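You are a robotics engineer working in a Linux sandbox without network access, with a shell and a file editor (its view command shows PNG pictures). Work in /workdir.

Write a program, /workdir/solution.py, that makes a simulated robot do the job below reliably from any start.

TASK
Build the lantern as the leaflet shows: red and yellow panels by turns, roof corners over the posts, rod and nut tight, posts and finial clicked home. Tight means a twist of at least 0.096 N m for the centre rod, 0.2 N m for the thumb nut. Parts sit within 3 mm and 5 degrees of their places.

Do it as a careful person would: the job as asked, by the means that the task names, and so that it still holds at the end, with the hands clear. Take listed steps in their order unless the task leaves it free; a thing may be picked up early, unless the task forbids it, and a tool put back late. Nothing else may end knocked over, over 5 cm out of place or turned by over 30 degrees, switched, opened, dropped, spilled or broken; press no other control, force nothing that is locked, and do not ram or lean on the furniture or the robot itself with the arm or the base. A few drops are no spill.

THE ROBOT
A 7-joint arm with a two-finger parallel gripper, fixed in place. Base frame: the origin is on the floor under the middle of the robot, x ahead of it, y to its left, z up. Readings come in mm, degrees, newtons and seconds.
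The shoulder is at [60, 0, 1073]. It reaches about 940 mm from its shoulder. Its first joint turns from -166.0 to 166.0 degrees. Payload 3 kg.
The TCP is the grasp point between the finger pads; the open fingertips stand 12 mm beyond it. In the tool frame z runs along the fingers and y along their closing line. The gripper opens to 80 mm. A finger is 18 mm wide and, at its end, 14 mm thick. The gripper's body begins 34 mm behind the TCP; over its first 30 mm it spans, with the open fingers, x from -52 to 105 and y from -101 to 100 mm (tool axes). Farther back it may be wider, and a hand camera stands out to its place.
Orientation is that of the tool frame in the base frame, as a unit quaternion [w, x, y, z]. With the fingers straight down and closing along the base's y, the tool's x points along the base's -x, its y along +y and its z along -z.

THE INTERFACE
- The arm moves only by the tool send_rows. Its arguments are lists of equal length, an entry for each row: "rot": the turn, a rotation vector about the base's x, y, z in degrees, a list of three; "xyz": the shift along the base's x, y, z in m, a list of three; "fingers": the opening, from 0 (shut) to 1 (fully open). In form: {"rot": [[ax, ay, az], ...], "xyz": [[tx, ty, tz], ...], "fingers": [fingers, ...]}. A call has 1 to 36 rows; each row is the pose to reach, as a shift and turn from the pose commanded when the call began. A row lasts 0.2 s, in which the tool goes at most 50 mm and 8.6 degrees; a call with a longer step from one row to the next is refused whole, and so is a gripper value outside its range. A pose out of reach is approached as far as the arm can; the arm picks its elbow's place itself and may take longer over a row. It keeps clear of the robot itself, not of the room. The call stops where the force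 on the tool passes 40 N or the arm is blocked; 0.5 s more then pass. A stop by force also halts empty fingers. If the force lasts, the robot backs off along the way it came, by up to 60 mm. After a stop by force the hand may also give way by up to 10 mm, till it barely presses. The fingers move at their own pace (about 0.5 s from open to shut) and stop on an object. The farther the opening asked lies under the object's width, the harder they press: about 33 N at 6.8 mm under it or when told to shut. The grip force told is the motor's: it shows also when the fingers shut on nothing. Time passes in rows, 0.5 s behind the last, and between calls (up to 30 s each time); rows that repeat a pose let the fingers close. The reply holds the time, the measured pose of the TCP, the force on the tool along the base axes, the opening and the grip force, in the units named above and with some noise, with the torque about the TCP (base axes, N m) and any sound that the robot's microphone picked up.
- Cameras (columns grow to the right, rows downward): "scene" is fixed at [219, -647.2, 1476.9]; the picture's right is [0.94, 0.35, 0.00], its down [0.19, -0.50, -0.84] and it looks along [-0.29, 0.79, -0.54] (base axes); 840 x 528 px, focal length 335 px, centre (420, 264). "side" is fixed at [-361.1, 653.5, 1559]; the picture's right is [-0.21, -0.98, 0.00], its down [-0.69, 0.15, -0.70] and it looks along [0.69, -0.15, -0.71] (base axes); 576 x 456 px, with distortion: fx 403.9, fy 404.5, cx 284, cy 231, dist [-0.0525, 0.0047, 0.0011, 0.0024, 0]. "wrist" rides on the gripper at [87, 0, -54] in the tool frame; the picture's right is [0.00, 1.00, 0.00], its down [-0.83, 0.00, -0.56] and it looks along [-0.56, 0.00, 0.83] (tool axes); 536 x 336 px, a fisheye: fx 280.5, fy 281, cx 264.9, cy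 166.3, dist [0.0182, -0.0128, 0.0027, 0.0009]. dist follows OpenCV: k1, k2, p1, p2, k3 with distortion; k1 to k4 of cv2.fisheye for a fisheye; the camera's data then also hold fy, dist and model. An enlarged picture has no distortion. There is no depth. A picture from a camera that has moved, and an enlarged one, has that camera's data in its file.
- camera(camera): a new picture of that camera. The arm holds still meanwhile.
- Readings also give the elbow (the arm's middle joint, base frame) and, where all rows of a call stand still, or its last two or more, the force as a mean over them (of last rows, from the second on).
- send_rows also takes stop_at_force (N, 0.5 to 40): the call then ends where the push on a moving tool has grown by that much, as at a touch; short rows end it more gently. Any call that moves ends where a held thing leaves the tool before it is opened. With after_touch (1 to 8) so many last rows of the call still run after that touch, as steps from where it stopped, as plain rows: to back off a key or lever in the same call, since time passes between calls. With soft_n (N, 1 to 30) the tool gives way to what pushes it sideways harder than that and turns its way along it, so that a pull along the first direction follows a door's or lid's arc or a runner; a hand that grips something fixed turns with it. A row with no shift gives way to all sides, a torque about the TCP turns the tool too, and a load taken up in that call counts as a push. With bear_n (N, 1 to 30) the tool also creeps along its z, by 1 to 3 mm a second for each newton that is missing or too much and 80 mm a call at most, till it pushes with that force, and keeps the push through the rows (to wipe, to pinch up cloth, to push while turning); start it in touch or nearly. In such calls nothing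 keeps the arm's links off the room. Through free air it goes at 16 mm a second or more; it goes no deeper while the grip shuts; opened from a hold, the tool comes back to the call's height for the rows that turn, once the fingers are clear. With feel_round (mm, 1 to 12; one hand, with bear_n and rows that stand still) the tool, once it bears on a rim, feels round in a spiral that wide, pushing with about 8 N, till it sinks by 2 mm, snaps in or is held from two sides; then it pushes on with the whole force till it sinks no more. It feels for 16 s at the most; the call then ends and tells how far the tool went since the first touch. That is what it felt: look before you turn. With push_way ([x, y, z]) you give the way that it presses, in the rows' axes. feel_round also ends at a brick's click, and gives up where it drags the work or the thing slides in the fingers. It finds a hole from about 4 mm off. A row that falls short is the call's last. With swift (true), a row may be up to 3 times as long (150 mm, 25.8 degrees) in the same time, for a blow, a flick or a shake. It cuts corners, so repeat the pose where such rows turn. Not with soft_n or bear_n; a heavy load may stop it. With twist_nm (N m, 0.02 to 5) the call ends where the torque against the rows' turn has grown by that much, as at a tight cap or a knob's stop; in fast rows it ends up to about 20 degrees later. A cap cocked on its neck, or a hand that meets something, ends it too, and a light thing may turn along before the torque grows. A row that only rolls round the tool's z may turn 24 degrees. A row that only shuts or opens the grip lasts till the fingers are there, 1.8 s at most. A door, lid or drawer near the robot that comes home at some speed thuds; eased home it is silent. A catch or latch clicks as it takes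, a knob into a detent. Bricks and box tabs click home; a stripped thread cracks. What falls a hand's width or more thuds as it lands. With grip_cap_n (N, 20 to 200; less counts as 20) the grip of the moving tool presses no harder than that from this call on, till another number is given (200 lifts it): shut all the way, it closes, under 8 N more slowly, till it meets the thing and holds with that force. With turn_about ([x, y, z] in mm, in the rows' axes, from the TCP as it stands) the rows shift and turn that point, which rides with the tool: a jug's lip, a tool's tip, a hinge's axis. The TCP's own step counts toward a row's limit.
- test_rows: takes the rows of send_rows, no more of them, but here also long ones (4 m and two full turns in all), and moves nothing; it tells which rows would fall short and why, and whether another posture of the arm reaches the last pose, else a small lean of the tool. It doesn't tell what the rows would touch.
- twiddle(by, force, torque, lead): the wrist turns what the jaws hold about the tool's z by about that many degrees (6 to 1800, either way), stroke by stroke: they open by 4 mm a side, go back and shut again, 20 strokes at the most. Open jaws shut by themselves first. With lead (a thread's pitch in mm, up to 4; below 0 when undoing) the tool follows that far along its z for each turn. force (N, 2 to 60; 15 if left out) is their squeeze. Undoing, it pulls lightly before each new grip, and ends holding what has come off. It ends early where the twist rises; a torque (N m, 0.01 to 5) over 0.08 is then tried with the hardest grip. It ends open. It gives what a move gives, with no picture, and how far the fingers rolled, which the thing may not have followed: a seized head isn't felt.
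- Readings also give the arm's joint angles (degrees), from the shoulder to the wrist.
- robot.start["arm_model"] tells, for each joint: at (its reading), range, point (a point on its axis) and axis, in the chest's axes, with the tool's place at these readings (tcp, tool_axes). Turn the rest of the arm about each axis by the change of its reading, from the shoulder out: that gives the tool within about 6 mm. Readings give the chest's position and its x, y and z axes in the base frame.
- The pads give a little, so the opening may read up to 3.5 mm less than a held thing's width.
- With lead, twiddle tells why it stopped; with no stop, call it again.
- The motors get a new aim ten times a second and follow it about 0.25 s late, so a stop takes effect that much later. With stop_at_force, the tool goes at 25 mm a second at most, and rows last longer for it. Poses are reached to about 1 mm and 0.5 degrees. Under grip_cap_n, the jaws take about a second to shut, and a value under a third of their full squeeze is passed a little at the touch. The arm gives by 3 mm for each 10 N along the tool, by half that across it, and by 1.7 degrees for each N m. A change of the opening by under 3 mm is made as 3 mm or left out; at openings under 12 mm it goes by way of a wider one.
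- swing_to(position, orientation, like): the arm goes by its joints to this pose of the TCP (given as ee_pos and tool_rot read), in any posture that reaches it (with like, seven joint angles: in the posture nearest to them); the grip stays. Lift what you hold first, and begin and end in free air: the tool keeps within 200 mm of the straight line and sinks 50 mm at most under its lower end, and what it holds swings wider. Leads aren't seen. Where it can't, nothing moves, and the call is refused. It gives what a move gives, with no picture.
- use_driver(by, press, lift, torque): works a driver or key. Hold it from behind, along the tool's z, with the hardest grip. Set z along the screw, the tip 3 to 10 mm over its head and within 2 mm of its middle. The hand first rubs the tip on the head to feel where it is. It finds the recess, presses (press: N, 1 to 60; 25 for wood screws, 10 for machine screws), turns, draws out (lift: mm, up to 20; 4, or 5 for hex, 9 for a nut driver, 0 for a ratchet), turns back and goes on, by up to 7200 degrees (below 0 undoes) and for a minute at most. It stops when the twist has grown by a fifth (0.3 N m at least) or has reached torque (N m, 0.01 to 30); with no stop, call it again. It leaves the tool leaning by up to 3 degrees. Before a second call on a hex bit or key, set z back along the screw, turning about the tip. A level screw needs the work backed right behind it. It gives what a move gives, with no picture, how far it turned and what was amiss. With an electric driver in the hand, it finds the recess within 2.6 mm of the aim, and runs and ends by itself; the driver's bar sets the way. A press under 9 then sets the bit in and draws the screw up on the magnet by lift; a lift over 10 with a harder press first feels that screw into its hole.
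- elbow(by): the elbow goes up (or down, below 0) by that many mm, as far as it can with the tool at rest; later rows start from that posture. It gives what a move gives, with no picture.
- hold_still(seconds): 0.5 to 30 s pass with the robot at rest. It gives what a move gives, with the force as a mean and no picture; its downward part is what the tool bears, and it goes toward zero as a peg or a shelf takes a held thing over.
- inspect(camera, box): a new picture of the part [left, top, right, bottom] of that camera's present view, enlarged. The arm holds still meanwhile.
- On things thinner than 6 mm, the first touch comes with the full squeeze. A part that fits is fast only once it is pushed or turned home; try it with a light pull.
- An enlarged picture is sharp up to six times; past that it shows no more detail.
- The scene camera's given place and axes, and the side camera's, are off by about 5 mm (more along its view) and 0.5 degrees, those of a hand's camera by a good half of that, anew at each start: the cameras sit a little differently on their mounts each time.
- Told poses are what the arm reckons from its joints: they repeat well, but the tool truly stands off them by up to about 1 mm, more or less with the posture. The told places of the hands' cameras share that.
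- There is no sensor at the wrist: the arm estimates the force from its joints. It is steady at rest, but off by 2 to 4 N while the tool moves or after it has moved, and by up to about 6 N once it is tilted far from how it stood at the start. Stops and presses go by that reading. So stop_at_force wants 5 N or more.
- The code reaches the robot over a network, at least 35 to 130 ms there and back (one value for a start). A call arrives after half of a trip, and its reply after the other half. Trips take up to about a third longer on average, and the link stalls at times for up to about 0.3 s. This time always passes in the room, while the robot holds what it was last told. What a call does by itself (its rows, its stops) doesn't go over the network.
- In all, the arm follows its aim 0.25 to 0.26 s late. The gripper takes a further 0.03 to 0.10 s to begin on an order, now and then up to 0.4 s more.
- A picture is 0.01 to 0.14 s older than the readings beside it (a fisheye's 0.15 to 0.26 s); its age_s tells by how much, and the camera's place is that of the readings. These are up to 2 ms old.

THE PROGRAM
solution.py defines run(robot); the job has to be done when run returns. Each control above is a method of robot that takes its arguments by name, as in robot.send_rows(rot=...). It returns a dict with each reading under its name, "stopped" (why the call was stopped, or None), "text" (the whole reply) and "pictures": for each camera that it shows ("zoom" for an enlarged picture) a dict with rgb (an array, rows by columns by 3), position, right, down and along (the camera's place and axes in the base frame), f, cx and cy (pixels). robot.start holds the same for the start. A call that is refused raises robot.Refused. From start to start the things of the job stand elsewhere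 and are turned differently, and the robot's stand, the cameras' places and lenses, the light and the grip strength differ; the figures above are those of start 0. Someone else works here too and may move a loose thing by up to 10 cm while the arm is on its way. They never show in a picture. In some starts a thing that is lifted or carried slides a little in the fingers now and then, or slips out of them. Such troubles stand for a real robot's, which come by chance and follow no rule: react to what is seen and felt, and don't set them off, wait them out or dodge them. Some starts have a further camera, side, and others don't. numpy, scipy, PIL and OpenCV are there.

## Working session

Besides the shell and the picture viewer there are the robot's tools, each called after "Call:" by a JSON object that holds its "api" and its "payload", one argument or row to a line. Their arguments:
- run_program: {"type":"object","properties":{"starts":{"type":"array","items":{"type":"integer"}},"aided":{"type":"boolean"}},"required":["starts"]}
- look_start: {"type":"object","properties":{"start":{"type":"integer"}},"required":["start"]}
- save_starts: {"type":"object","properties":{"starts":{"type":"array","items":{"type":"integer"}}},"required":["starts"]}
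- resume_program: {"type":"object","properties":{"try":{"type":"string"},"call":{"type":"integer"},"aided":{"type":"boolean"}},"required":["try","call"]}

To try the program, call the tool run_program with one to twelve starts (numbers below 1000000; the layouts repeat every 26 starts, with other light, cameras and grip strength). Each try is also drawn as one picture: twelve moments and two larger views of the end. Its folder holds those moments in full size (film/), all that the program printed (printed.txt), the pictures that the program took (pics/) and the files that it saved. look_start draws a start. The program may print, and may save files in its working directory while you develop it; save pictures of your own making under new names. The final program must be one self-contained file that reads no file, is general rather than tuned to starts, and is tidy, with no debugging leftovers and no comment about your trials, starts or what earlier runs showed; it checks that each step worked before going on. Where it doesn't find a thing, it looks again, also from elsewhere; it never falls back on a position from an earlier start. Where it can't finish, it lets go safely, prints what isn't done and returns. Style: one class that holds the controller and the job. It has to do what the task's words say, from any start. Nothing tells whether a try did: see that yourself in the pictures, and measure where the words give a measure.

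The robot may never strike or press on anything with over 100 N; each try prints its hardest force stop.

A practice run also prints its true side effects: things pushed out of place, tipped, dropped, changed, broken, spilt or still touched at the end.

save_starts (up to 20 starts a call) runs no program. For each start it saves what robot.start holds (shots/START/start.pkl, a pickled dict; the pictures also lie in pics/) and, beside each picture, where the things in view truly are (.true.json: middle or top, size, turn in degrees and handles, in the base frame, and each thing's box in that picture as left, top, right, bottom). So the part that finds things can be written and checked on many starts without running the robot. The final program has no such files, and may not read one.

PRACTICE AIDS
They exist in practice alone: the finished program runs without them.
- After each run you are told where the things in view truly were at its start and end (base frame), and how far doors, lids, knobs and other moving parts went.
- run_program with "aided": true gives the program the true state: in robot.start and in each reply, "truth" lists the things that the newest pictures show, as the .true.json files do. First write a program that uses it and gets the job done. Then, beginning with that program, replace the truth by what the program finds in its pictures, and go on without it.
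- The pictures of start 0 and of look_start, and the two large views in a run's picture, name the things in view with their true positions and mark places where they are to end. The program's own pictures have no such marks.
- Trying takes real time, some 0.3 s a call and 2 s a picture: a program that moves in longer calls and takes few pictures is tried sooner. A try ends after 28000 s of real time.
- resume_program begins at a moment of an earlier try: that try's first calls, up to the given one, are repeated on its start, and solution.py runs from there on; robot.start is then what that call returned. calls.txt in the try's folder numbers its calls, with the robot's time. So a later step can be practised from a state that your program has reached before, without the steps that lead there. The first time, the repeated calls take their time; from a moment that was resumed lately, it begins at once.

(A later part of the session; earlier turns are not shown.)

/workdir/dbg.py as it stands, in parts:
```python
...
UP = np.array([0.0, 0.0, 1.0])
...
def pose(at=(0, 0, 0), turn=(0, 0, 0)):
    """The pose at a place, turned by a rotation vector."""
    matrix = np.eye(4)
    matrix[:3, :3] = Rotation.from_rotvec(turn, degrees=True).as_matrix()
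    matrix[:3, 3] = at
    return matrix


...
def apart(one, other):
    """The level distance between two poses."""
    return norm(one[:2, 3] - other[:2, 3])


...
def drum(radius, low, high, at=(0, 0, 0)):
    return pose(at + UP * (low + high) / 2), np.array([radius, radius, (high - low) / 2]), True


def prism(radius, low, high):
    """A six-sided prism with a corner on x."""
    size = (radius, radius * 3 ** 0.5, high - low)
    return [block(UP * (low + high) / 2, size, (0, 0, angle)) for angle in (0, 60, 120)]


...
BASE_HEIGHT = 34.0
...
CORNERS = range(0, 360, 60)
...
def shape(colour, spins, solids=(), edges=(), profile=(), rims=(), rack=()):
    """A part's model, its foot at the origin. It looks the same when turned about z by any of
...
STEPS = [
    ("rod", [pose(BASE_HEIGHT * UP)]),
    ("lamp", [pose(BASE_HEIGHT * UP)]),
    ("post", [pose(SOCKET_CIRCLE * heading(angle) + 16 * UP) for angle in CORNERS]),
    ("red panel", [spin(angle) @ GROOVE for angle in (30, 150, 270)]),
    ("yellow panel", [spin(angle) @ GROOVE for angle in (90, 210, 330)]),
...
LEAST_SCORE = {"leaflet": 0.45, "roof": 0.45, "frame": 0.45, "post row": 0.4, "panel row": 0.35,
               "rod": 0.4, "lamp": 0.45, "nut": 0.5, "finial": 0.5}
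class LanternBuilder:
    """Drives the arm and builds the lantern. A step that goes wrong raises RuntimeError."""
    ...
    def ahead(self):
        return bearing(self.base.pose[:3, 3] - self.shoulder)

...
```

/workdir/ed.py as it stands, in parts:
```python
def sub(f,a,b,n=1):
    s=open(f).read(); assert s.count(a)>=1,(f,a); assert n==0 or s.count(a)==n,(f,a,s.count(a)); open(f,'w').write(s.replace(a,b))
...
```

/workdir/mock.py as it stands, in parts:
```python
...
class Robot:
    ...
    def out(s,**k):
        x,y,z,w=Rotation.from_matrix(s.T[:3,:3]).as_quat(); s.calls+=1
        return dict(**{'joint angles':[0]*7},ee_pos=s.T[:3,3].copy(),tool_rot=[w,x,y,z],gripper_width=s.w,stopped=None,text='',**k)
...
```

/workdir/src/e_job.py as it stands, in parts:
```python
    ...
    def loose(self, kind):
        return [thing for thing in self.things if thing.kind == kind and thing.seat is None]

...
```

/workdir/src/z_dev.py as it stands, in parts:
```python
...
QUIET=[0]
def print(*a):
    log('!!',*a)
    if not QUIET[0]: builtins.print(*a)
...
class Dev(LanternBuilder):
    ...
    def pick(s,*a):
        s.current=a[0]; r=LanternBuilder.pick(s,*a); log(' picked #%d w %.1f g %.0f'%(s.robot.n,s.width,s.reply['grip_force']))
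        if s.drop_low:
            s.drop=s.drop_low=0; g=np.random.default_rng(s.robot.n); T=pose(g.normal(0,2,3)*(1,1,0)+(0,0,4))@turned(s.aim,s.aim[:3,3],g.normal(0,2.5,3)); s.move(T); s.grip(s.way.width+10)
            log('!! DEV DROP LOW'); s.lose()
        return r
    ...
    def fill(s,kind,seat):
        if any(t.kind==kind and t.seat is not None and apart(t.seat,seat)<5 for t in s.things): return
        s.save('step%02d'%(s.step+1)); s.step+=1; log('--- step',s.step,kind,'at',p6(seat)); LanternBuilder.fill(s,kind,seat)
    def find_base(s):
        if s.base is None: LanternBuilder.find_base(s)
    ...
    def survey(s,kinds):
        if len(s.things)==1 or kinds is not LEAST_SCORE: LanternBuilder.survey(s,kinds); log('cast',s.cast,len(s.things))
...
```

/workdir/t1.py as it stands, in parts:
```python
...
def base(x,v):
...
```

Call:
{"api": "run_program", "payload": {
  "starts": [85,86,87,88,89,90,91,92],
  "aided": true
}}

```text
start 85: the program ran to its end; ended at 610 s after 208 calls; force stops 0; side effects: nl stem is still touched; picture: runs/049_start85/film.png
truly, at the start (base frame, mm): lantern base middle [509.0, 337.0, 763.0], turned 32.0 degrees; red panel middle [643.0, 250.0, 814.0], turned -136.0 degrees; yellow panel middle [747.0, 142.0, 814.0], turned -136.0 degrees; red panel middle [678.0, 214.0, 814.0], turned -136.0 degrees; yellow panel middle [782.0, 106.0, 814.0], turned -136.0 degrees; red panel middle [713.0, 178.0, 814.0], turned -136.0 degrees; yellow panel middle [816.0, 70.0, 814.0], turned -136.0 degrees; tube lamp middle [701.0, 34.0, 785.0], turned -46.0 degrees; spoked top frame middle [580.0, 99.0, 760.0], turned -46.0 degrees; lantern roof middle [260.0, 453.0, 772.0], turned -165.0 degrees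; centre rod middle [186.0, 619.0, 848.0], turned 48.0 degrees; thumb nut middle [651.0, -54.0, 754.0], turned 44.0 degrees; roof finial middle [92.0, 522.0, 759.0], turned -143.0 degrees; corner post middle [236.0, 689.0, 820.0], turned 48.0 degrees; corner post middle [272.0, 655.0, 820.0], turned 48.0 degrees; corner post middle [309.0, 622.0, 820.0], turned 48.0 degrees
truly, at the end (base frame, mm): lantern base middle [509.0, 337.0, 763.0], turned 32.0 degrees; red panel middle [643.0, 250.0, 814.0], turned -136.0 degrees; yellow panel middle [747.0, 142.0, 814.0], turned -136.0 degrees; red panel middle [678.0, 214.0, 814.0], turned -136.0 degrees; yellow panel middle [782.0, 106.0, 814.0], turned -136.0 degrees; red panel middle [713.0, 178.0, 814.0], turned -136.0 degrees; yellow panel middle [816.0, 70.0, 814.0], turned -136.0 degrees; tube lamp middle [701.0, 34.0, 785.0], turned -46.0 degrees; spoked top frame middle [580.0, 99.0, 760.0], turned -46.0 degrees; lantern roof middle [260.0, 453.0, 772.0], turned -164.0 degrees; centre rod middle [416.0, 211.0, 875.0], turned 93.0 degrees; thumb nut middle [651.0, -54.0, 754.0], turned 44.0 degrees; roof finial middle [90.0, 524.0, 759.0], turned 151.0 degrees; corner post middle [236.0, 689.0, 820.0], turned 48.0 degrees; corner post middle [273.0, 655.0, 820.0], turned 48.0 degrees; corner post middle [310.0, 622.0, 820.0], turned 49.0 degrees
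['rod', 1, 1, 1]
step 0 real 1077 s sim 609.8

start 86: the program ran to its end; ended at 670 s after 224 calls; force stops 0; side effects: nl stem is still touched; picture: runs/049_start86/film.png
truly, at the start (base frame, mm): lantern base middle [493.0, 430.0, 763.0], turned -154.0 degrees; red panel middle [682.0, 366.0, 814.0], turned -137.0 degrees; yellow panel middle [783.0, 255.0, 814.0], turned -137.0 degrees; red panel middle [715.0, 329.0, 814.0], turned -137.0 degrees; yellow panel middle [817.0, 218.0, 814.0], turned -137.0 degrees; red panel middle [749.0, 292.0, 814.0], turned -137.0 degrees; yellow panel middle [851.0, 182.0, 814.0], turned -137.0 degrees; tube lamp middle [783.0, 148.0, 785.0], turned 109.0 degrees; spoked top frame middle [615.0, 217.0, 760.0], turned -47.0 degrees; lantern roof middle [271.0, 574.0, 772.0], turned -45.0 degrees; centre rod middle [207.0, 729.0, 848.0], turned 45.0 degrees; thumb nut middle [666.0, 26.0, 754.0], turned -153.0 degrees; roof finial middle [133.0, 655.0, 764.0], turned 45.0 degrees; corner post middle [260.0, 797.0, 820.0], turned 45.0 degrees; corner post middle [295.0, 762.0, 820.0], turned 45.0 degrees; corner post middle [331.0, 726.0, 820.0], turned 45.0 degrees
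truly, at the end (base frame, mm): lantern base middle [493.0, 430.0, 763.0], turned -154.0 degrees; red panel middle [682.0, 366.0, 814.0], turned -137.0 degrees; yellow panel middle [783.0, 255.0, 814.0], turned -137.0 degrees; red panel middle [715.0, 329.0, 814.0], turned -137.0 degrees; yellow panel middle [817.0, 218.0, 814.0], turned -137.0 degrees; red panel middle [749.0, 292.0, 814.0], turned -137.0 degrees; yellow panel middle [851.0, 182.0, 814.0], turned -137.0 degrees; tube lamp middle [783.0, 148.0, 785.0], turned 109.0 degrees; spoked top frame middle [615.0, 217.0, 760.0], turned -47.0 degrees; lantern roof middle [271.0, 574.0, 772.0], turned -45.0 degrees; centre rod middle [450.0, 261.0, 875.0], turned 155.0 degrees; thumb nut middle [666.0, 26.0, 754.0], turned -153.0 degrees; roof finial middle [133.0, 655.0, 764.0], turned 45.0 degrees; corner post middle [260.0, 797.0, 820.0], turned 45.0 degrees; corner post middle [295.0, 762.0, 820.0], turned 45.0 degrees; corner post middle [331.0, 726.0, 820.0], turned 45.0 degrees
['rod', 1, 3, 1]
step 0 real 1173 s sim 670.3

start 87: the program ran to its end; ended at 558 s after 192 calls; force stops 0; side effects: nl stem is still touched; picture: runs/049_start87/film.png
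truly, at the start (base frame, mm): lantern base middle [567.0, 461.0, 763.0], turned -133.0 degrees; red panel middle [719.0, 325.0, 814.0], turned -132.0 degrees; yellow panel middle [831.0, 226.0, 814.0], turned -132.0 degrees; red panel middle [756.0, 292.0, 814.0], turned -132.0 degrees; yellow panel middle [868.0, 192.0, 814.0], turned -132.0 degrees; red panel middle [793.0, 259.0, 814.0], turned -132.0 degrees; yellow panel middle [905.0, 159.0, 814.0], turned -132.0 degrees; tube lamp middle [807.0, 118.0, 785.0], turned -124.0 degrees; spoked top frame middle [667.0, 170.0, 760.0], turned -42.0 degrees; lantern roof middle [304.0, 530.0, 772.0], turned -45.0 degrees; centre rod middle [240.0, 686.0, 848.0], turned 45.0 degrees; thumb nut middle [717.0, 28.0, 754.0], turned -177.0 degrees; roof finial middle [166.0, 612.0, 764.0], turned 45.0 degrees; corner post middle [293.0, 753.0, 820.0], turned 45.0 degrees; corner post middle [329.0, 718.0, 820.0], turned 45.0 degrees; corner post middle [364.0, 682.0, 820.0], turned 45.0 degrees
truly, at the end (base frame, mm): lantern base middle [567.0, 461.0, 763.0], turned -133.0 degrees; red panel middle [719.0, 325.0, 814.0], turned -132.0 degrees; yellow panel middle [831.0, 226.0, 814.0], turned -132.0 degrees; red panel middle [756.0, 292.0, 814.0], turned -132.0 degrees; yellow panel middle [868.0, 192.0, 814.0], turned -132.0 degrees; red panel middle [793.0, 259.0, 814.0], turned -132.0 degrees; yellow panel middle [905.0, 159.0, 814.0], turned -132.0 degrees; tube lamp middle [807.0, 118.0, 785.0], turned -124.0 degrees; spoked top frame middle [667.0, 170.0, 760.0], turned -42.0 degrees; lantern roof middle [304.0, 530.0, 772.0], turned -45.0 degrees; centre rod middle [485.0, 326.0, 876.0], turned 83.0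 degrees; thumb nut middle [717.0, 28.0, 754.0], turned -177.0 degrees; roof finial middle [166.0, 612.0, 764.0], turned 45.0 degrees; corner post middle [293.0, 753.0, 820.0], turned 45.0 degrees; corner post middle [329.0, 718.0, 820.0], turned 45.0 degrees; corner post middle [364.0, 682.0, 820.0], turned 45.0 degrees
['rod', 1, 2, 1]
step 0 real 1071 s sim 558.2

start 88: the program ran to its end; ended at 782 s after 242 calls; force stops 0; side effects: none; picture: runs/049_start88/film.png
truly, at the start (base frame, mm): lantern base middle [385.0, 477.0, 763.0], turned -117.0 degrees; red panel middle [533.0, 358.0, 814.0], turned -132.0 degrees; yellow panel middle [644.0, 256.0, 814.0], turned -132.0 degrees; red panel middle [570.0, 324.0, 814.0], turned -132.0 degrees; yellow panel middle [681.0, 223.0, 814.0], turned -132.0 degrees; red panel middle [607.0, 290.0, 814.0], turned -132.0 degrees; yellow panel middle [717.0, 189.0, 814.0], turned -132.0 degrees; tube lamp middle [595.0, 121.0, 785.0], turned 46.0 degrees; spoked top frame middle [480.0, 203.0, 760.0], turned -42.0 degrees; lantern roof middle [127.0, 546.0, 772.0], turned 134.0 degrees; centre rod middle [64.0, 721.0, 848.0], turned 45.0 degrees; thumb nut middle [512.0, 55.0, 754.0], turned -128.0 degrees; roof finial middle [-11.0, 647.0, 764.0], turned 45.0 degrees; corner post middle [117.0, 788.0, 820.0], turned 45.0 degrees; corner post middle [152.0, 753.0, 820.0], turned 45.0 degrees; corner post middle [187.0, 718.0, 820.0], turned 45.0 degrees
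truly, at the end (base frame, mm): lantern base middle [385.0, 477.0, 763.0], turned -117.0 degrees; red panel middle [533.0, 358.0, 814.0], turned -132.0 degrees; yellow panel middle [644.0, 256.0, 814.0], turned -132.0 degrees; red panel middle [570.0, 324.0, 814.0], turned -132.0 degrees; yellow panel middle [681.0, 223.0, 814.0], turned -132.0 degrees; red panel middle [607.0, 290.0, 814.0], turned -132.0 degrees; yellow panel middle [717.0, 189.0, 814.0], turned -132.0 degrees; tube lamp middle [595.0, 121.0, 785.0], turned 46.0 degrees; spoked top frame middle [480.0, 203.0, 760.0], turned -42.0 degrees; lantern roof middle [127.0, 546.0, 772.0], turned 134.0 degrees; centre rod middle [90.0, 751.0, 756.0], turned 17.0 degrees; thumb nut middle [512.0, 55.0, 754.0], turned -128.0 degrees; roof finial middle [-11.0, 647.0, 764.0], turned 45.0 degrees; corner post middle [116.0, 788.0, 820.0], turned 45.0 degrees; corner post middle [151.0, 753.0, 820.0], turned 44.0 degrees; corner post middle [187.0, 718.0, 820.0], turned 45.0 degrees
['rod', 4, 1, 'the arm finds no way to take the rod']
step 0 real 1333 s sim 782.0

start 89: the program ran to its end; ended at 616 s after 218 calls; force stops 0; side effects: nl stem is still touched; picture: runs/049_start89/film.png
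truly, at the start (base frame, mm): lantern base middle [549.0, 421.0, 763.0], turned 148.0 degrees; red panel middle [707.0, 313.0, 814.0], turned -133.0 degrees; yellow panel middle [817.0, 212.0, 814.0], turned -133.0 degrees; red panel middle [744.0, 279.0, 814.0], turned -133.0 degrees; yellow panel middle [854.0, 178.0, 814.0], turned -133.0 degrees; red panel middle [781.0, 246.0, 814.0], turned -133.0 degrees; yellow panel middle [891.0, 144.0, 814.0], turned -133.0 degrees; tube lamp middle [795.0, 76.0, 785.0], turned -43.0 degrees; spoked top frame middle [653.0, 159.0, 760.0], turned -43.0 degrees; lantern roof middle [300.0, 532.0, 772.0], turned -45.0 degrees; centre rod middle [236.0, 688.0, 848.0], turned 45.0 degrees; thumb nut middle [759.0, 43.0, 754.0], turned 136.0 degrees; roof finial middle [119.0, 554.0, 756.0], turned -146.0 degrees; corner post middle [288.0, 755.0, 820.0], turned 45.0 degrees; corner post middle [324.0, 720.0, 820.0], turned 45.0 degrees; corner post middle [359.0, 685.0, 820.0], turned 45.0 degrees
truly, at the end (base frame, mm): lantern base middle [549.0, 421.0, 763.0], turned 148.0 degrees; red panel middle [707.0, 313.0, 814.0], turned -133.0 degrees; yellow panel middle [817.0, 212.0, 814.0], turned -133.0 degrees; red panel middle [744.0, 279.0, 814.0], turned -133.0 degrees; yellow panel middle [854.0, 178.0, 814.0], turned -133.0 degrees; red panel middle [781.0, 246.0, 814.0], turned -133.0 degrees; yellow panel middle [891.0, 144.0, 814.0], turned -133.0 degrees; tube lamp middle [795.0, 76.0, 785.0], turned -43.0 degrees; spoked top frame middle [653.0, 159.0, 760.0], turned -43.0 degrees; lantern roof middle [300.0, 532.0, 772.0], turned -45.0 degrees; centre rod middle [375.0, 393.0, 876.0], turned -32.0 degrees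; thumb nut middle [759.0, 43.0, 754.0], turned 136.0 degrees; roof finial middle [119.0, 554.0, 756.0], turned -146.0 degrees; corner post middle [288.0, 755.0, 820.0], turned 45.0 degrees; corner post middle [324.0, 720.0, 820.0], turned 45.0 degrees; corner post middle [359.0, 685.0, 820.0], turned 45.0 degrees
['rod', 1, 1, 1]
step 0 real 1129 s sim 616.2

start 90: the program ran to its end; ended at 526 s after 183 calls; force stops 0; side effects: nl stem is still touched; picture: runs/049_start90/film.png
truly, at the start (base frame, mm): lantern base middle [453.0, 454.0, 763.0], turned 47.0 degrees; red panel middle [640.0, 392.0, 814.0], turned -135.0 degrees; yellow panel middle [746.0, 286.0, 814.0], turned -135.0 degrees; red panel middle [675.0, 357.0, 814.0], turned -135.0 degrees; yellow panel middle [781.0, 251.0, 814.0], turned -135.0 degrees; red panel middle [711.0, 322.0, 814.0], turned -135.0 degrees; yellow panel middle [817.0, 216.0, 814.0], turned -135.0 degrees; tube lamp middle [747.0, 177.0, 785.0], turned -5.0 degrees; spoked top frame middle [580.0, 240.0, 760.0], turned -45.0 degrees; lantern roof middle [242.0, 598.0, 772.0], turned -116.0 degrees; centre rod middle [185.0, 778.0, 848.0], turned 45.0 degrees; thumb nut middle [677.0, 153.0, 754.0], turned 57.0 degrees; roof finial middle [111.0, 704.0, 764.0], turned 45.0 degrees; corner post middle [238.0, 846.0, 820.0], turned 45.0 degrees; corner post middle [274.0, 811.0, 820.0], turned 45.0 degrees; corner post middle [309.0, 775.0, 820.0], turned 45.0 degrees
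truly, at the end (base frame, mm): lantern base middle [453.0, 454.0, 763.0], turned 47.0 degrees; red panel middle [640.0, 392.0, 814.0], turned -135.0 degrees; yellow panel middle [746.0, 286.0, 814.0], turned -135.0 degrees; red panel middle [675.0, 357.0, 814.0], turned -135.0 degrees; yellow panel middle [781.0, 251.0, 814.0], turned -135.0 degrees; red panel middle [711.0, 322.0, 814.0], turned -135.0 degrees; yellow panel middle [817.0, 216.0, 814.0], turned -135.0 degrees; tube lamp middle [747.0, 177.0, 785.0], turned -5.0 degrees; spoked top frame middle [580.0, 240.0, 760.0], turned -45.0 degrees; lantern roof middle [242.0, 598.0, 772.0], turned -116.0 degrees; centre rod middle [389.0, 310.0, 876.0], turned -5.0 degrees; thumb nut middle [677.0, 153.0, 754.0], turned 57.0 degrees; roof finial middle [111.0, 704.0, 764.0], turned 45.0 degrees; corner post middle [238.0, 846.0, 820.0], turned 45.0 degrees; corner post middle [274.0, 811.0, 820.0], turned 45.0 degrees; corner post middle [303.0, 775.0, 820.0], turned 55.0 degrees
['rod', 1, 1, 1]
step 0 real 980 s sim 525.7

start 91: the program ran to its end; ended at 601 s after 184 calls; force stops 0; side effects: none; picture: runs/049_start91/film.png
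truly, at the start (base frame, mm): lantern base middle [355.0, 526.0, 763.0], turned -45.0 degrees; red panel middle [543.0, 438.0, 814.0], turned -141.0 degrees; yellow panel middle [637.0, 321.0, 814.0], turned -141.0 degrees; red panel middle [575.0, 399.0, 814.0], turned -141.0 degrees; yellow panel middle [669.0, 282.0, 814.0], turned -141.0 degrees; red panel middle [606.0, 360.0, 814.0], turned -141.0 degrees; yellow panel middle [700.0, 243.0, 814.0], turned -141.0 degrees; tube lamp middle [611.0, 215.0, 785.0], turned 45.0 degrees; spoked top frame middle [467.0, 293.0, 760.0], turned -51.0 degrees; lantern roof middle [127.0, 636.0, 772.0], turned -45.0 degrees; centre rod middle [64.0, 792.0, 848.0], turned 45.0 degrees; thumb nut middle [510.0, 161.0, 754.0], turned -60.0 degrees; roof finial middle [-10.0, 718.0, 764.0], turned 45.0 degrees; corner post middle [117.0, 859.0, 820.0], turned 45.0 degrees; corner post middle [152.0, 824.0, 820.0], turned 45.0 degrees; corner post middle [188.0, 788.0, 820.0], turned 45.0 degrees
truly, at the end (base frame, mm): lantern base middle [355.0, 526.0, 763.0], turned -45.0 degrees; red panel middle [543.0, 438.0, 814.0], turned -141.0 degrees; yellow panel middle [637.0, 321.0, 814.0], turned -141.0 degrees; red panel middle [575.0, 399.0, 814.0], turned -141.0 degrees; yellow panel middle [669.0, 282.0, 814.0], turned -141.0 degrees; red panel middle [606.0, 360.0, 814.0], turned -141.0 degrees; yellow panel middle [700.0, 243.0, 814.0], turned -141.0 degrees; tube lamp middle [611.0, 215.0, 785.0], turned 45.0 degrees; spoked top frame middle [467.0, 293.0, 760.0], turned -51.0 degrees; lantern roof middle [127.0, 636.0, 772.0], turned -45.0 degrees; centre rod middle [96.0, 828.0, 756.0], turned 22.0 degrees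; thumb nut middle [510.0, 161.0, 754.0], turned -60.0 degrees; roof finial middle [-10.0, 718.0, 764.0], turned 45.0 degrees; corner post middle [117.0, 859.0, 820.0], turned 45.0 degrees; corner post middle [152.0, 824.0, 820.0], turned 45.0 degrees; corner post middle [188.0, 788.0, 820.0], turned 45.0 degrees
['rod', 2, 'the arm finds no way to take the rod']
step 0 real 1119 s sim 601.4

start 92: the program ran to its end; ended at 569 s after 269 calls; force stops 0; side effects: nl stem is still touched; picture: runs/049_start92/film.png
truly, at the start (base frame, mm): lantern base middle [473.0, 372.0, 763.0], turned -139.0 degrees; red panel middle [591.0, 271.0, 814.0], turned -134.0 degrees; yellow panel middle [699.0, 167.0, 814.0], turned -134.0 degrees; red panel middle [627.0, 237.0, 814.0], turned -134.0 degrees; yellow panel middle [735.0, 133.0, 814.0], turned -134.0 degrees; red panel middle [663.0, 202.0, 814.0], turned -134.0 degrees; yellow panel middle [771.0, 98.0, 814.0], turned -134.0 degrees; tube lamp middle [673.0, 33.0, 785.0], turned -44.0 degrees; spoked top frame middle [534.0, 118.0, 760.0], turned -44.0 degrees; lantern roof middle [198.0, 495.0, 772.0], turned -45.0 degrees; centre rod middle [134.0, 651.0, 848.0], turned 45.0 degrees; thumb nut middle [632.0, -32.0, 754.0], turned -132.0 degrees; roof finial middle [31.0, 543.0, 759.0], turned -70.0 degrees; corner post middle [187.0, 718.0, 820.0], turned 45.0 degrees; corner post middle [223.0, 682.0, 820.0], turned 45.0 degrees; corner post middle [258.0, 647.0, 820.0], turned 45.0 degrees
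truly, at the end (base frame, mm): lantern base middle [473.0, 372.0, 763.0], turned -139.0 degrees; red panel middle [591.0, 271.0, 814.0], turned -134.0 degrees; yellow panel middle [699.0, 167.0, 814.0], turned -134.0 degrees; red panel middle [627.0, 237.0, 814.0], turned -134.0 degrees; yellow panel middle [735.0, 133.0, 814.0], turned -134.0 degrees; red panel middle [663.0, 202.0, 814.0], turned -134.0 degrees; yellow panel middle [771.0, 98.0, 814.0], turned -134.0 degrees; tube lamp middle [673.0, 33.0, 785.0], turned -44.0 degrees; spoked top frame middle [534.0, 118.0, 760.0], turned -44.0 degrees; lantern roof middle [160.0, 525.0, 772.0], turned -44.0 degrees; centre rod middle [421.0, 206.0, 876.0], turned -176.0 degrees; thumb nut middle [632.0, -32.0, 754.0], turned -132.0 degrees; roof finial middle [28.0, 541.0, 759.0], turned -136.0 degrees; corner post middle [187.0, 718.0, 820.0], turned 45.0 degrees; corner post middle [223.0, 682.0, 820.0], turned 45.0 degrees; corner post middle [258.0, 647.0, 820.0], turned 45.0 degrees
['rod', 1, 1, 1]
step 0 real 1016 s sim 569.2
```

```bash
cd /workdir; for s in 88 91; do grep -E "^!!|^--- |plan rod|nudged" runs/049_start$s/log.txt | cut -c1-70 | uniq | tr '\n' ';' | cut -c1-1500; echo; grep -E " fit.*settle" runs/049_start$s/log.txt | tail -1 | sed 's/settle.*true/true/' ; done; python3 - <<'EOF'
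import cv2,glob,numpy as np
ims=[]
for s in (88,91):
    f=sorted(glob.glob(f'runs/049_start{s}/fit*.jpg'))
    for g in f[-2:]: ims.append(cv2.resize(cv2.imread(g),(380,380)))
cv2.imwrite('v/a.png',np.hstack(ims))
EOF
```

```text
 plan rod H pick [ 0.  0. 15.] 636 tests 1 0.3s;--- step 0 DROP;!! DEV DROP;!! first the rod slipped out of the fingers; plan rod H NONE tests 0 0.0s; plan rod 0 pick [-3. 26.  6.] 597 tests 1 8.5s;!! Trying again the fingers met something at the rod; plan rod H NONE tests 0 0.0s; plan rod 0 pick [-3. 26.  6.] 597 tests 1 6.9s;!! Trying again the fingers met something at the rod; plan rod H NONE tests 0 0.0s; plan rod 0 pick [-4. 38.  6.] 646 tests 1 6.2s;!! Trying again the fingers met something at the rod; plan rod H NONE tests 0 0.0s; plan rod 0 pick [ -3.  26. 186.] 577 tests 1 6.3s; plan rod H pick [ 0. -0. 18.] 354 tests 1 0.4s;!! RECOVERED 4;--- step 1 DROP;!! DEV DROP;!! first the rod slipped out of the fingers; plan rod H pick [ 0. -0. 20.] 581 tests 1 0.5s;!! RECOVERED 1;--- step 2 DROP;!! DEV DROP;!! first the rod slipped out of the fingers; plan rod H NONE tests 0 0.0s; plan rod 0 pick [  4. -13.  19.] 561 tests 1 1.9s;!! Trying again the rod met something; plan rod H NONE tests 0 0.0s; plan rod 0 NONE tests 0 1.4s; plan rod 1 NONE tests 0 3.3s; plan rod 2 NONE tests 0 2.6s;!! NUDGE rod;!! Trying again the arm finds no way to take the rod; plan rod H NONE tests 0 0.1s; plan rod 0 NONE tests 0 1.8s; plan rod 1 NONE tests 0 4.0s; plan rod 2 NONE tests 0 3.0s;!! NUDGE rod;!! Trying again the arm finds no way to take the rod; plan rod H NONE tests 0 0.0s; plan rod 0 NONE tests 0 0.5s; plan rod 1 NONE tests 0 5.5s; plan rod 2 NONE tests 0 1.7s;!! NUDGE rod;!! Trying ag

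 fit91 #240 rod q=0.77 seen 0.78 d [0.0 -0.0 -0.0 | -0.0 -0.0 -0.0] true-fit [-0.7  0.   0.6] tilt 90/90.0 yaw 17
 plan rod H pick [ 0.  0. 15.] 705 tests 1 0.2s;--- step 0 DROP;!! DEV DROP;!! first the rod slipped out of the fingers; plan rod H NONE tests 0 0.0s; plan rod 0 NONE tests 0 1.5s; plan rod 1 pick [ -0.  -0. -29.] 475 tests 1 6.1s; plan rod H NONE tests 0 0.1s; plan rod 0 pick [-19.  17.  48.] 454 tests 1 2.6s;!! Trying again the rod is not where it was; plan rod H NONE tests 0 0.1s; plan rod 0 pick [-22.  13.  59.] 431 tests 1 2.5s; plan rod H pick [ 0. -0. 14.] 368 tests 1 0.4s;!! RECOVERED 2;--- step 1 DROP;!! DEV DROP;!! first the rod slipped out of the fingers; plan rod H NONE tests 0 0.0s; plan rod 0 NONE tests 0 0.1s; plan rod 1 NONE tests 0 2.8s; plan rod 2 NONE tests 0 0.6s;!! NUDGE rod;!! Trying again the arm finds no way to take the rod; plan rod H NONE tests 0 0.0s; plan rod 0 NONE tests 0 0.1s; plan rod 1 NONE tests 0 2.8s; plan rod 2 NONE tests 0 0.6s;!! NUDGE rod;!! Trying again the arm finds no way to take the rod; plan rod H NONE tests 0 0.0s; plan rod 0 NONE tests 0 0.1s; plan rod 1 NONE tests 0 2.9s; plan rod 2 NONE tests 0 0.5s;!! NUDGE rod;!! Trying again the arm finds no way to take the rod; plan rod H NONE tests 0 0.0s; plan rod 0 NONE tests 0 0.1s; plan rod 1 NONE tests 0 2.5s; plan rod 2 NONE tests 0 0.5s;!! NUDGE rod;!! Trying again the arm finds no way to take the rod; plan rod H NONE tests 0 0.0s; plan rod 0 NONE tests 0 0.1s; plan rod 1 NONE tests 0 3.8s; plan rod 2 NONE tests 0 0.7s;!! NUDGE rod;!! Trying again the arm finds no way to take the ro

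 fit72 #182 rod q=0.64 seen 0.88 d [-0.0 -0.0 0.0 | -0.0 -0.0 -0.0] true-fit [ 0.4 -0.5 -0.2] tilt 90/89.9 yaw 22
```

View /workdir/v/a.png

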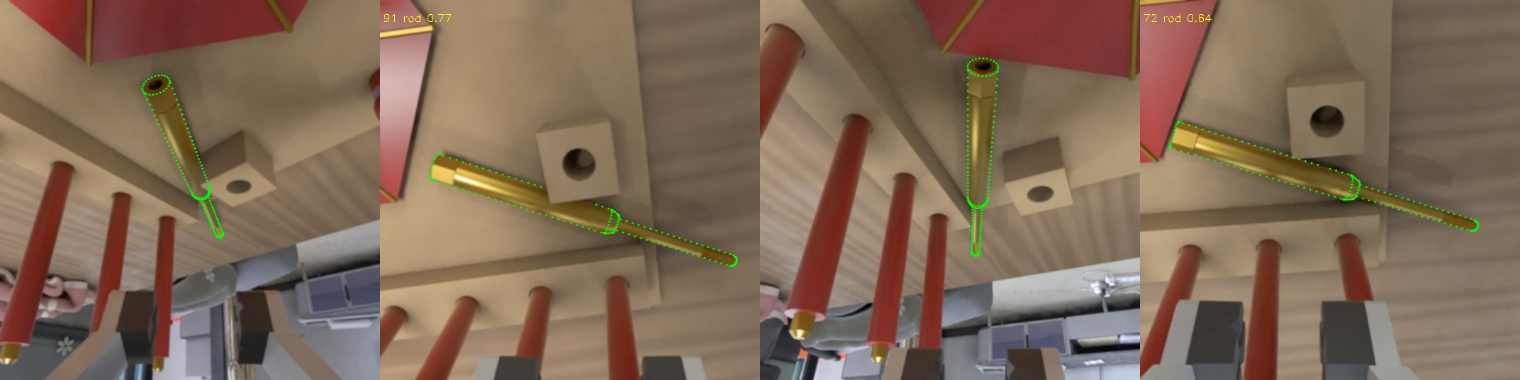

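```bash
cd /workdir && for s in 85 86 87 88 89 90 91 92; do grep -B3 "^!! Trying" runs/049_start$s/log.txt | grep -v "no way\|NUDGE\|NONE\|^--" | cut -c1-150 | sed "s/^/$s /" | head -9; done; grep -m3 "stop_at_force': 12" <(awk '$1>45' runs/049_start88/trace.txt) | cut -c1-140;  grep -m1 -A1 " fit.*settle" runs/049_start88/log.txt | sed 's/settle.*true/true/'; grep -m3 "search.* rod" <(sed -n '/DEV DROP/,$p' runs/049_start88/log.txt) | cut -c1-150
```

```text
86  plan rod 1 pick [ -5.   1. -13.] 575 tests 1 9.0s
86  fit44 #92 rod q=0.68 seen 0.75 d [-0.1 -0.2 -0.0 | -0.0 0.0 -0.1]  true-fit [-0.2  0.6 -0.6] tilt 90/90.1 yaw -47
86    #94 send_rows {'stop_at_force': 12}: stopped in row 1: the force on the tool changed by as much as was asked; the commanded pose now lies on the ro
86 !! Trying again the rod slipped out of the fingers
86  plan rod 1 pick [ -5.   1. 167.] 575 tests 1 8.4s
86  fit49 #108 rod q=0.79 seen 0.76 d [0.7 1.2 -0.1 | 0.0 -0.0 -0.0]  true-fit [-0.5 -1.6 -0.8] tilt 90/90.2 yaw -47
86    #110 send_rows {'stop_at_force': 12}: stopped in row 2: the force on the tool changed by as much as was asked; the commanded pose now lies on the r
86 !! Trying again the rod slipped out of the fingers
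87  plan rod 2 pick [ 0. -1.  1.] 687 tests 1 1.1s
87  fit37 #87 rod q=0.45 seen 0.50 d [1.2 -0.4 0.0 | 0.0 -0.0 0.2]  true-fit [-1.3  0.  -0.3] tilt 90/89.4 yaw 141
87 !! Trying again the rod is not where it was
88  plan rod 0 pick [-3. 26.  6.] 597 tests 1 8.5s
88  fit29 #57 rod q=0.75 seen 0.68 d [-0.4 0.0 0.1 | 0.0 -0.0 -0.0]  true-fit [ 0.4 -0.4  0.4] tilt 90/90.0 yaw -27
88    #59 send_rows {'stop_at_force': 12}: stopped in row 2: the force on the tool changed by as much as was asked; the commanded pose now lies on the ro
88 !! Trying again the fingers met something at the rod
88  plan rod 0 pick [-3. 26.  6.] 597 tests 1 6.9s
88  fit34 #71 rod q=0.71 seen 0.68 d [-0.0 0.1 0.0 | 0.0 -0.0 -0.0]  true-fit [ 0.3 -0.2 -0. ] tilt 90/90.1 yaw -27
88    #73 send_rows {'stop_at_force': 12}: stopped in row 2: the force on the tool changed by as much as was asked; the commanded pose now lies on the ro
88 !! Trying again the fingers met something at the rod
88  plan rod 0 pick [-4. 38.  6.] 646 tests 1 6.2s
91  plan rod 0 pick [-19.  17.  48.] 454 tests 1 2.6s
91  fit32 #77 rod q=0.01 seen 0.67 d [-0.4 -0.0 0.0 | 0.0 0.0 0.6]  true-fit [ 66.3 -43.1  -1.8] tilt 90/89.4 yaw 32
91 !! Trying again the rod is not where it was
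59 send_rows t182.7 [377.0, 490.0, 797.3] w26.6 g0 F[0.8, 1.8, 0.5] J[42, 44, 18, 94, -16, 70, 5] {'stop_at_force': 12}
73 send_rows t225.8 [377.0, 489.4, 797.4] w26.6 g0 F[1.3, 1.2, 0.3] J[45, 44, 15, 95, -14, 69, 3] {'stop_at_force': 12}
87 send_rows t266.0 [379.5, 493.4, 794.5] w26.7 g1 F[1.7, 2.2, 9.3] J[50, 53, 11, 79, -11, 87, 1] {'stop_at_force': 12}
 fit22 #42 rod q=0.40 seen 0.86 d [0.8 1.5 1.0 | 0.1 -0.0 0.5] true-fit [39.  75.4  3.6] tilt 90/90.1 yaw -27
 search23 #48 rod 0.14 [356.0 443.1 739.4 | 1.3 0.9 -0.0] true-fit [ 26.4  62.2 -57.3] tilt 90/1.6 yaw -27 1.0s
 search19 #40 rod 0.05 [339.8 418.7 748.5 | 0.3 0.2 -0.0] true-fit [ 43.9  84.7 -66.5] tilt 90/0.3 yaw -27 0.2s
 search20 #42 rod 0.10 [340.4 419.7 740.7 | 0.2 1.3 -0.0] true-fit [ 41.4  83.6 -58.7] tilt 90/1.3 yaw -27 0.6s
 search21 #42 rod 0.30 [390.4 514.6 783.5 | 92.1 56.4 -87.1] true-fit [39.8 76.9  4.6] tilt 90/93.5 yaw -27 6.3s
```

```bash
cd /workdir && grep -n '"base"' -A7 src/b_shapes.py | cut -c1-130; grep -n "def base_shape" -A14 src/b_shapes.py; grep -n "^def drum" -A4 src/*.py; grep -n "^def lathe\|^def shape\|^def turned_shape\|^def model_of" -A12 src/b_shapes.py | head -50
```

```text
119:    "base": base_shape(),
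120-    "rod": shape("brass", ROUND, edges=[ring(8.1, 0)], rims=[1, 2, 5], rack=[block(14 * UP, (44, 44, 28))],
121-                 profile=[(8, 0), (8, 109.5), (6, 115), (3.8, 115), (3.8, 197.8), (3, 200)]),
122-    "lamp": shape("pale", ROUND, edges=[ring(9.4, 74.5)], rims=[0, 1, 3],
123-                  profile=[(19, 0), (19, 18), (18, 18), (18, 74.5)]),
124-    "post": shape("red", ROUND, rims=[1, 2, 3, 4],
125-                  profile=[(6, 0), (7.4, 2), (7.4, 134.7), (3.9, 134.7), (3.9, 141.8), (1.9, 144.4)]),
126-    "red panel": panel_shape("red"),
76:def base_shape():
77-    groove = [(GROOVE_CIRCLE + x, y, BASE_HEIGHT) for x, y in ((-2.3, -28.5), (2.3, -28.5), (2.3, 28.5), (-2.3, 28.5))]
78-    side = line(98 * heading(0) + BASE_HEIGHT * UP, 98 * heading(60) + BASE_HEIGHT * UP, 8)
79-    socket = ring(7.75, BASE_HEIGHT, (SOCKET_CIRCLE, 0, 0))
80-    edges = sixfold([side, socket, loop(moved(spin(30), groove), 6)])
81-    return shape("wood", CORNERS, prism(98, 0, BASE_HEIGHT), [edges])
82-
83-
84-def frame_shape():
85-    solids = [block(5 * UP, (156, 10.5, 10), (0, 0, a)) for a in CORNERS[:3]] + [drum(14, 0, 10)]
86-    for a in CORNERS:
87-        solids += [block(GROOVE_CIRCLE * heading(a + 30) + 5 * UP, (14, 78, 10), (0, 0, a + 30)),
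88-                   drum(12, 0, 10, SOCKET_CIRCLE * heading(a))]
89-    corner = (SOCKET_CIRCLE, 0, 0)
90-    edges = [ring(5.8, 10, corner), ring(12, 10, corner, np.linspace(-70, 70, 8))]
src/a_geo.py:93:def drum(radius, low, high, at=(0, 0, 0)):
src/a_geo.py-94-    return pose(at + UP * (low + high) / 2), np.array([radius, radius, (high - low) / 2]), True
src/a_geo.py-95-
src/a_geo.py-96-
src/a_geo.py-97-def prism(radius, low, high):
50:def shape(colour, spins, solids=(), edges=(), profile=(), rims=(), rack=()):
51-    """A part's model, its foot at the origin. It looks the same when turned about z by any of
52-    the spins. A turned part gives its profile as (radius, height) and the indices of crisp rims."""
53-    spans = [(r0, h0, r1, h1, np.zeros(3)) for (r0, h0), (r1, h1) in zip(profile, profile[1:]) if h1 - h0 >= 1]
54-    solids = [*solids, *(drum(min(r0, r1), h0, h1) for r0, h0, r1, h1, _ in spans)]
55-    points = skin(solids, 7)
56-    low, high = points.min(0), points.max(0)
57-    border = np.array([22, 22, 0])
58-    cloud = np.random.default_rng(0).uniform(low - border, high + border, (20000, 3))
59-    cloud = cloud[distances(cloud, rack) > 0]
60-    beside = distances(cloud * (1, 1, 0), solids)
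61-    return SimpleNamespace(
62-        colour=colour, spins=spins, solids=solids, spans=spans, skin=points, rack=rack,
```

```bash
cd /workdir && python3 - <<'EOF'
from ed import *
sub(S,'''    return shape("wood", CORNERS, prism(98, 0, BASE_HEIGHT), [edges])''','''    stud = drum(4, BASE_HEIGHT, BASE_HEIGHT + 11)
    return shape("wood", CORNERS, [*prism(98, 0, BASE_HEIGHT), stud], [edges])''')
sub(Z,'''    drop_low=0
''','''    drop_low=0; drop_late=0
    def suit_arm(s,seat):
        if s.drop_late: s.drop,s.drop_late=1,0
        return LanternBuilder.suit_arm(s,seat)
''')
EOF
cat >> src/z_dev.py <<'EOF'

def drops2(b):
    b.find_base(); b.survey(LEAST_SCORE); b.spots+=[pose(r.pose[:3,3],(0,0,b.ahead())) for r in b.loose("roof")]; QUIET[0]=1
    rng=np.random.default_rng(int(b.base.pose[0,3]*10)); out=[]
    P={'rod':0,'lamp':.6,'post':.17,'frame':.7,'roof':.7,'nut':.7,'finial':.9}
    for kind,seats in STEPS:
        for seat in sorted(seats,key=lambda seat:-apart(b.base.pose@seat,pose(b.shoulder))):
            drop=rng.random()<P.get(kind,.3); late=rng.random()<0.35; b.drop=int(drop and not late); b.drop_late=int(drop and late)
            try:
                b.fill(kind,seat)
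                if drop or b.troubles: out.append('%s%s:%d'%(kind,'*'*drop+'L'*(drop and late),b.troubles))
            except (RuntimeError,KeyError) as e:
                print('GAVE UP',kind,e); out.append('%s%s:FAIL'%(kind,'*'*drop+'L'*(drop and late)))
                if kind in('rod','frame','roof','nut'): builtins.print(out); return
                if getattr(b,'current',None) is not None and b.current.seat is None: b.current.kind='junk'
    builtins.print(out)
EOF
bash mk.sh 'devrun(robot,None,drops2)' && sed -n 1,25p t18.py | head -30; (python3 mock.py 0 3 > m1.txt 2>&1 & python3 mock.py 7 11 > m2.txt 2>&1; wait); tail -n 3 m1.txt m2.txt | cut -c1-200
```

```text
from t11 import *
# survey regression: old score > new score, shift
for run in sys.argv[1:]:
    b0=state(run,'step01'); out=[]; order=['base','leaflet','roof','frame','post','panel','rod','lamp','nut','finial']; last={}
    for l in open(run+'/log.txt'):
        if l.startswith('--- step'): break
        m=re.match(r' search(\d+) #\d+ (\w+ ?[a-z]*) (\d\.\d+)',l)
        if m: last[m.group(2)]=m
    for kind,m in last.items():
        d=ld(run+'/fit%03d.pkl'%int(m.group(1))); b=state(run,'step01'); i=order.index(kind.split()[0]); V=d['views']
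        b.things=[t for t in b.things if order.index('panel' if 'panel' in t.kind else t.kind)<i]; b.racks=b.racks[:max(0,min(i-4,3))]
        if kind=='base': r=b.search('base',V,[pose(h*UP,(0,0,a)) for a in range(0,60,12) for h in b.shoulder[2]-np.arange(220,450,16)],b.floor_plan(10),(8,8,8,0,0,5))
        else: r=b.search(kind,V,b.rests(kind),b.bare_places(V),(15,15,2,0,0,4) if kind=='leaflet' else (5,5,1,0,0,2 if 'row' in kind else 6))
        mid=r.model.middle; out.append('%s %s>%.2f/%.0f'%(kind[:4],m.group(3)[1:],r.score,norm(moved(r.pose-d['result'],mid))))
    print(run[5:],*out,flush=True)
==> m1.txt <==
0 {'stretch': (715, 'post'), '-stretch': (-308, 'rod'), '-rad': (-365, 'rod'), 'yaw': (180, 'nut'), '-yaw': (100, 'nut'), '-room': (0, 'post', ['fill', 'install', 'push_home', 'lower', 'lower', 'move'
Trying again, as the roof has turned with the nut.
3 {'stretch': (714, 'yellow panel'), '-stretch': (-342, 'lamp'), '-rad': (-379, 'lamp'), 'yaw': (180, 'nut'), '-yaw': (100, 'rod'), '-room': (-1, 'post', ['fill', 'install', 'push_home', 'lower', 'low

==> m2.txt <==
7 {'stretch': (714, 'red panel'), '-stretch': (-347, 'rod'), '-rad': (-389, 'roof'), 'yaw': (180, 'nut'), '-yaw': (100, 'nut'), '-room': (-1, 'post', ['fill', 'install', 'push_home', 'lower', 'lower',
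Trying again, as the roof has turned with the nut.
11 {'stretch': (713, 'post'), '-stretch': (-320, 'rod'), '-rad': (-384, 'rod'), 'yaw': (180, 'nut'), '-yaw': (100, 'rod'), '-room': (0, 'post', ['fill', 'install', 'push_home', 'lower', 'lower', 'move
```

```bash
cd /workdir && python3 t18.py runs/048_start82 runs/048_start75 runs/049_start91 2>&1 | tail -4 | cut -c1-220; grep -o "'-room.*" m1.txt m2.txt | cut -c1-20,120-330
```

```text
  File "/workdir/t11.py", line 5, in state
    b=LanternBuilder.__new__(LanternBuilder); b.__dict__.update(pickle.load(open(run+'/'+name+'.pkl','rb')))
                                                                            ~~~~^^^^^^^^^^^^^^^^^^^^^^^^^^
FileNotFoundError: [Errno 2] No such file or directory: 'runs/049_start91/step01.pkl'
m1.txt:'-room': (0, , 27.]))} {'post': 0.5} 16s
m1.txt:'-room': (-1,., -3.]))} {} 19s
m2.txt:'-room': (-1,., 24.]))} {} 19s
m2.txt:'-room': (0, 0.,  16.]))} {} 18s
```

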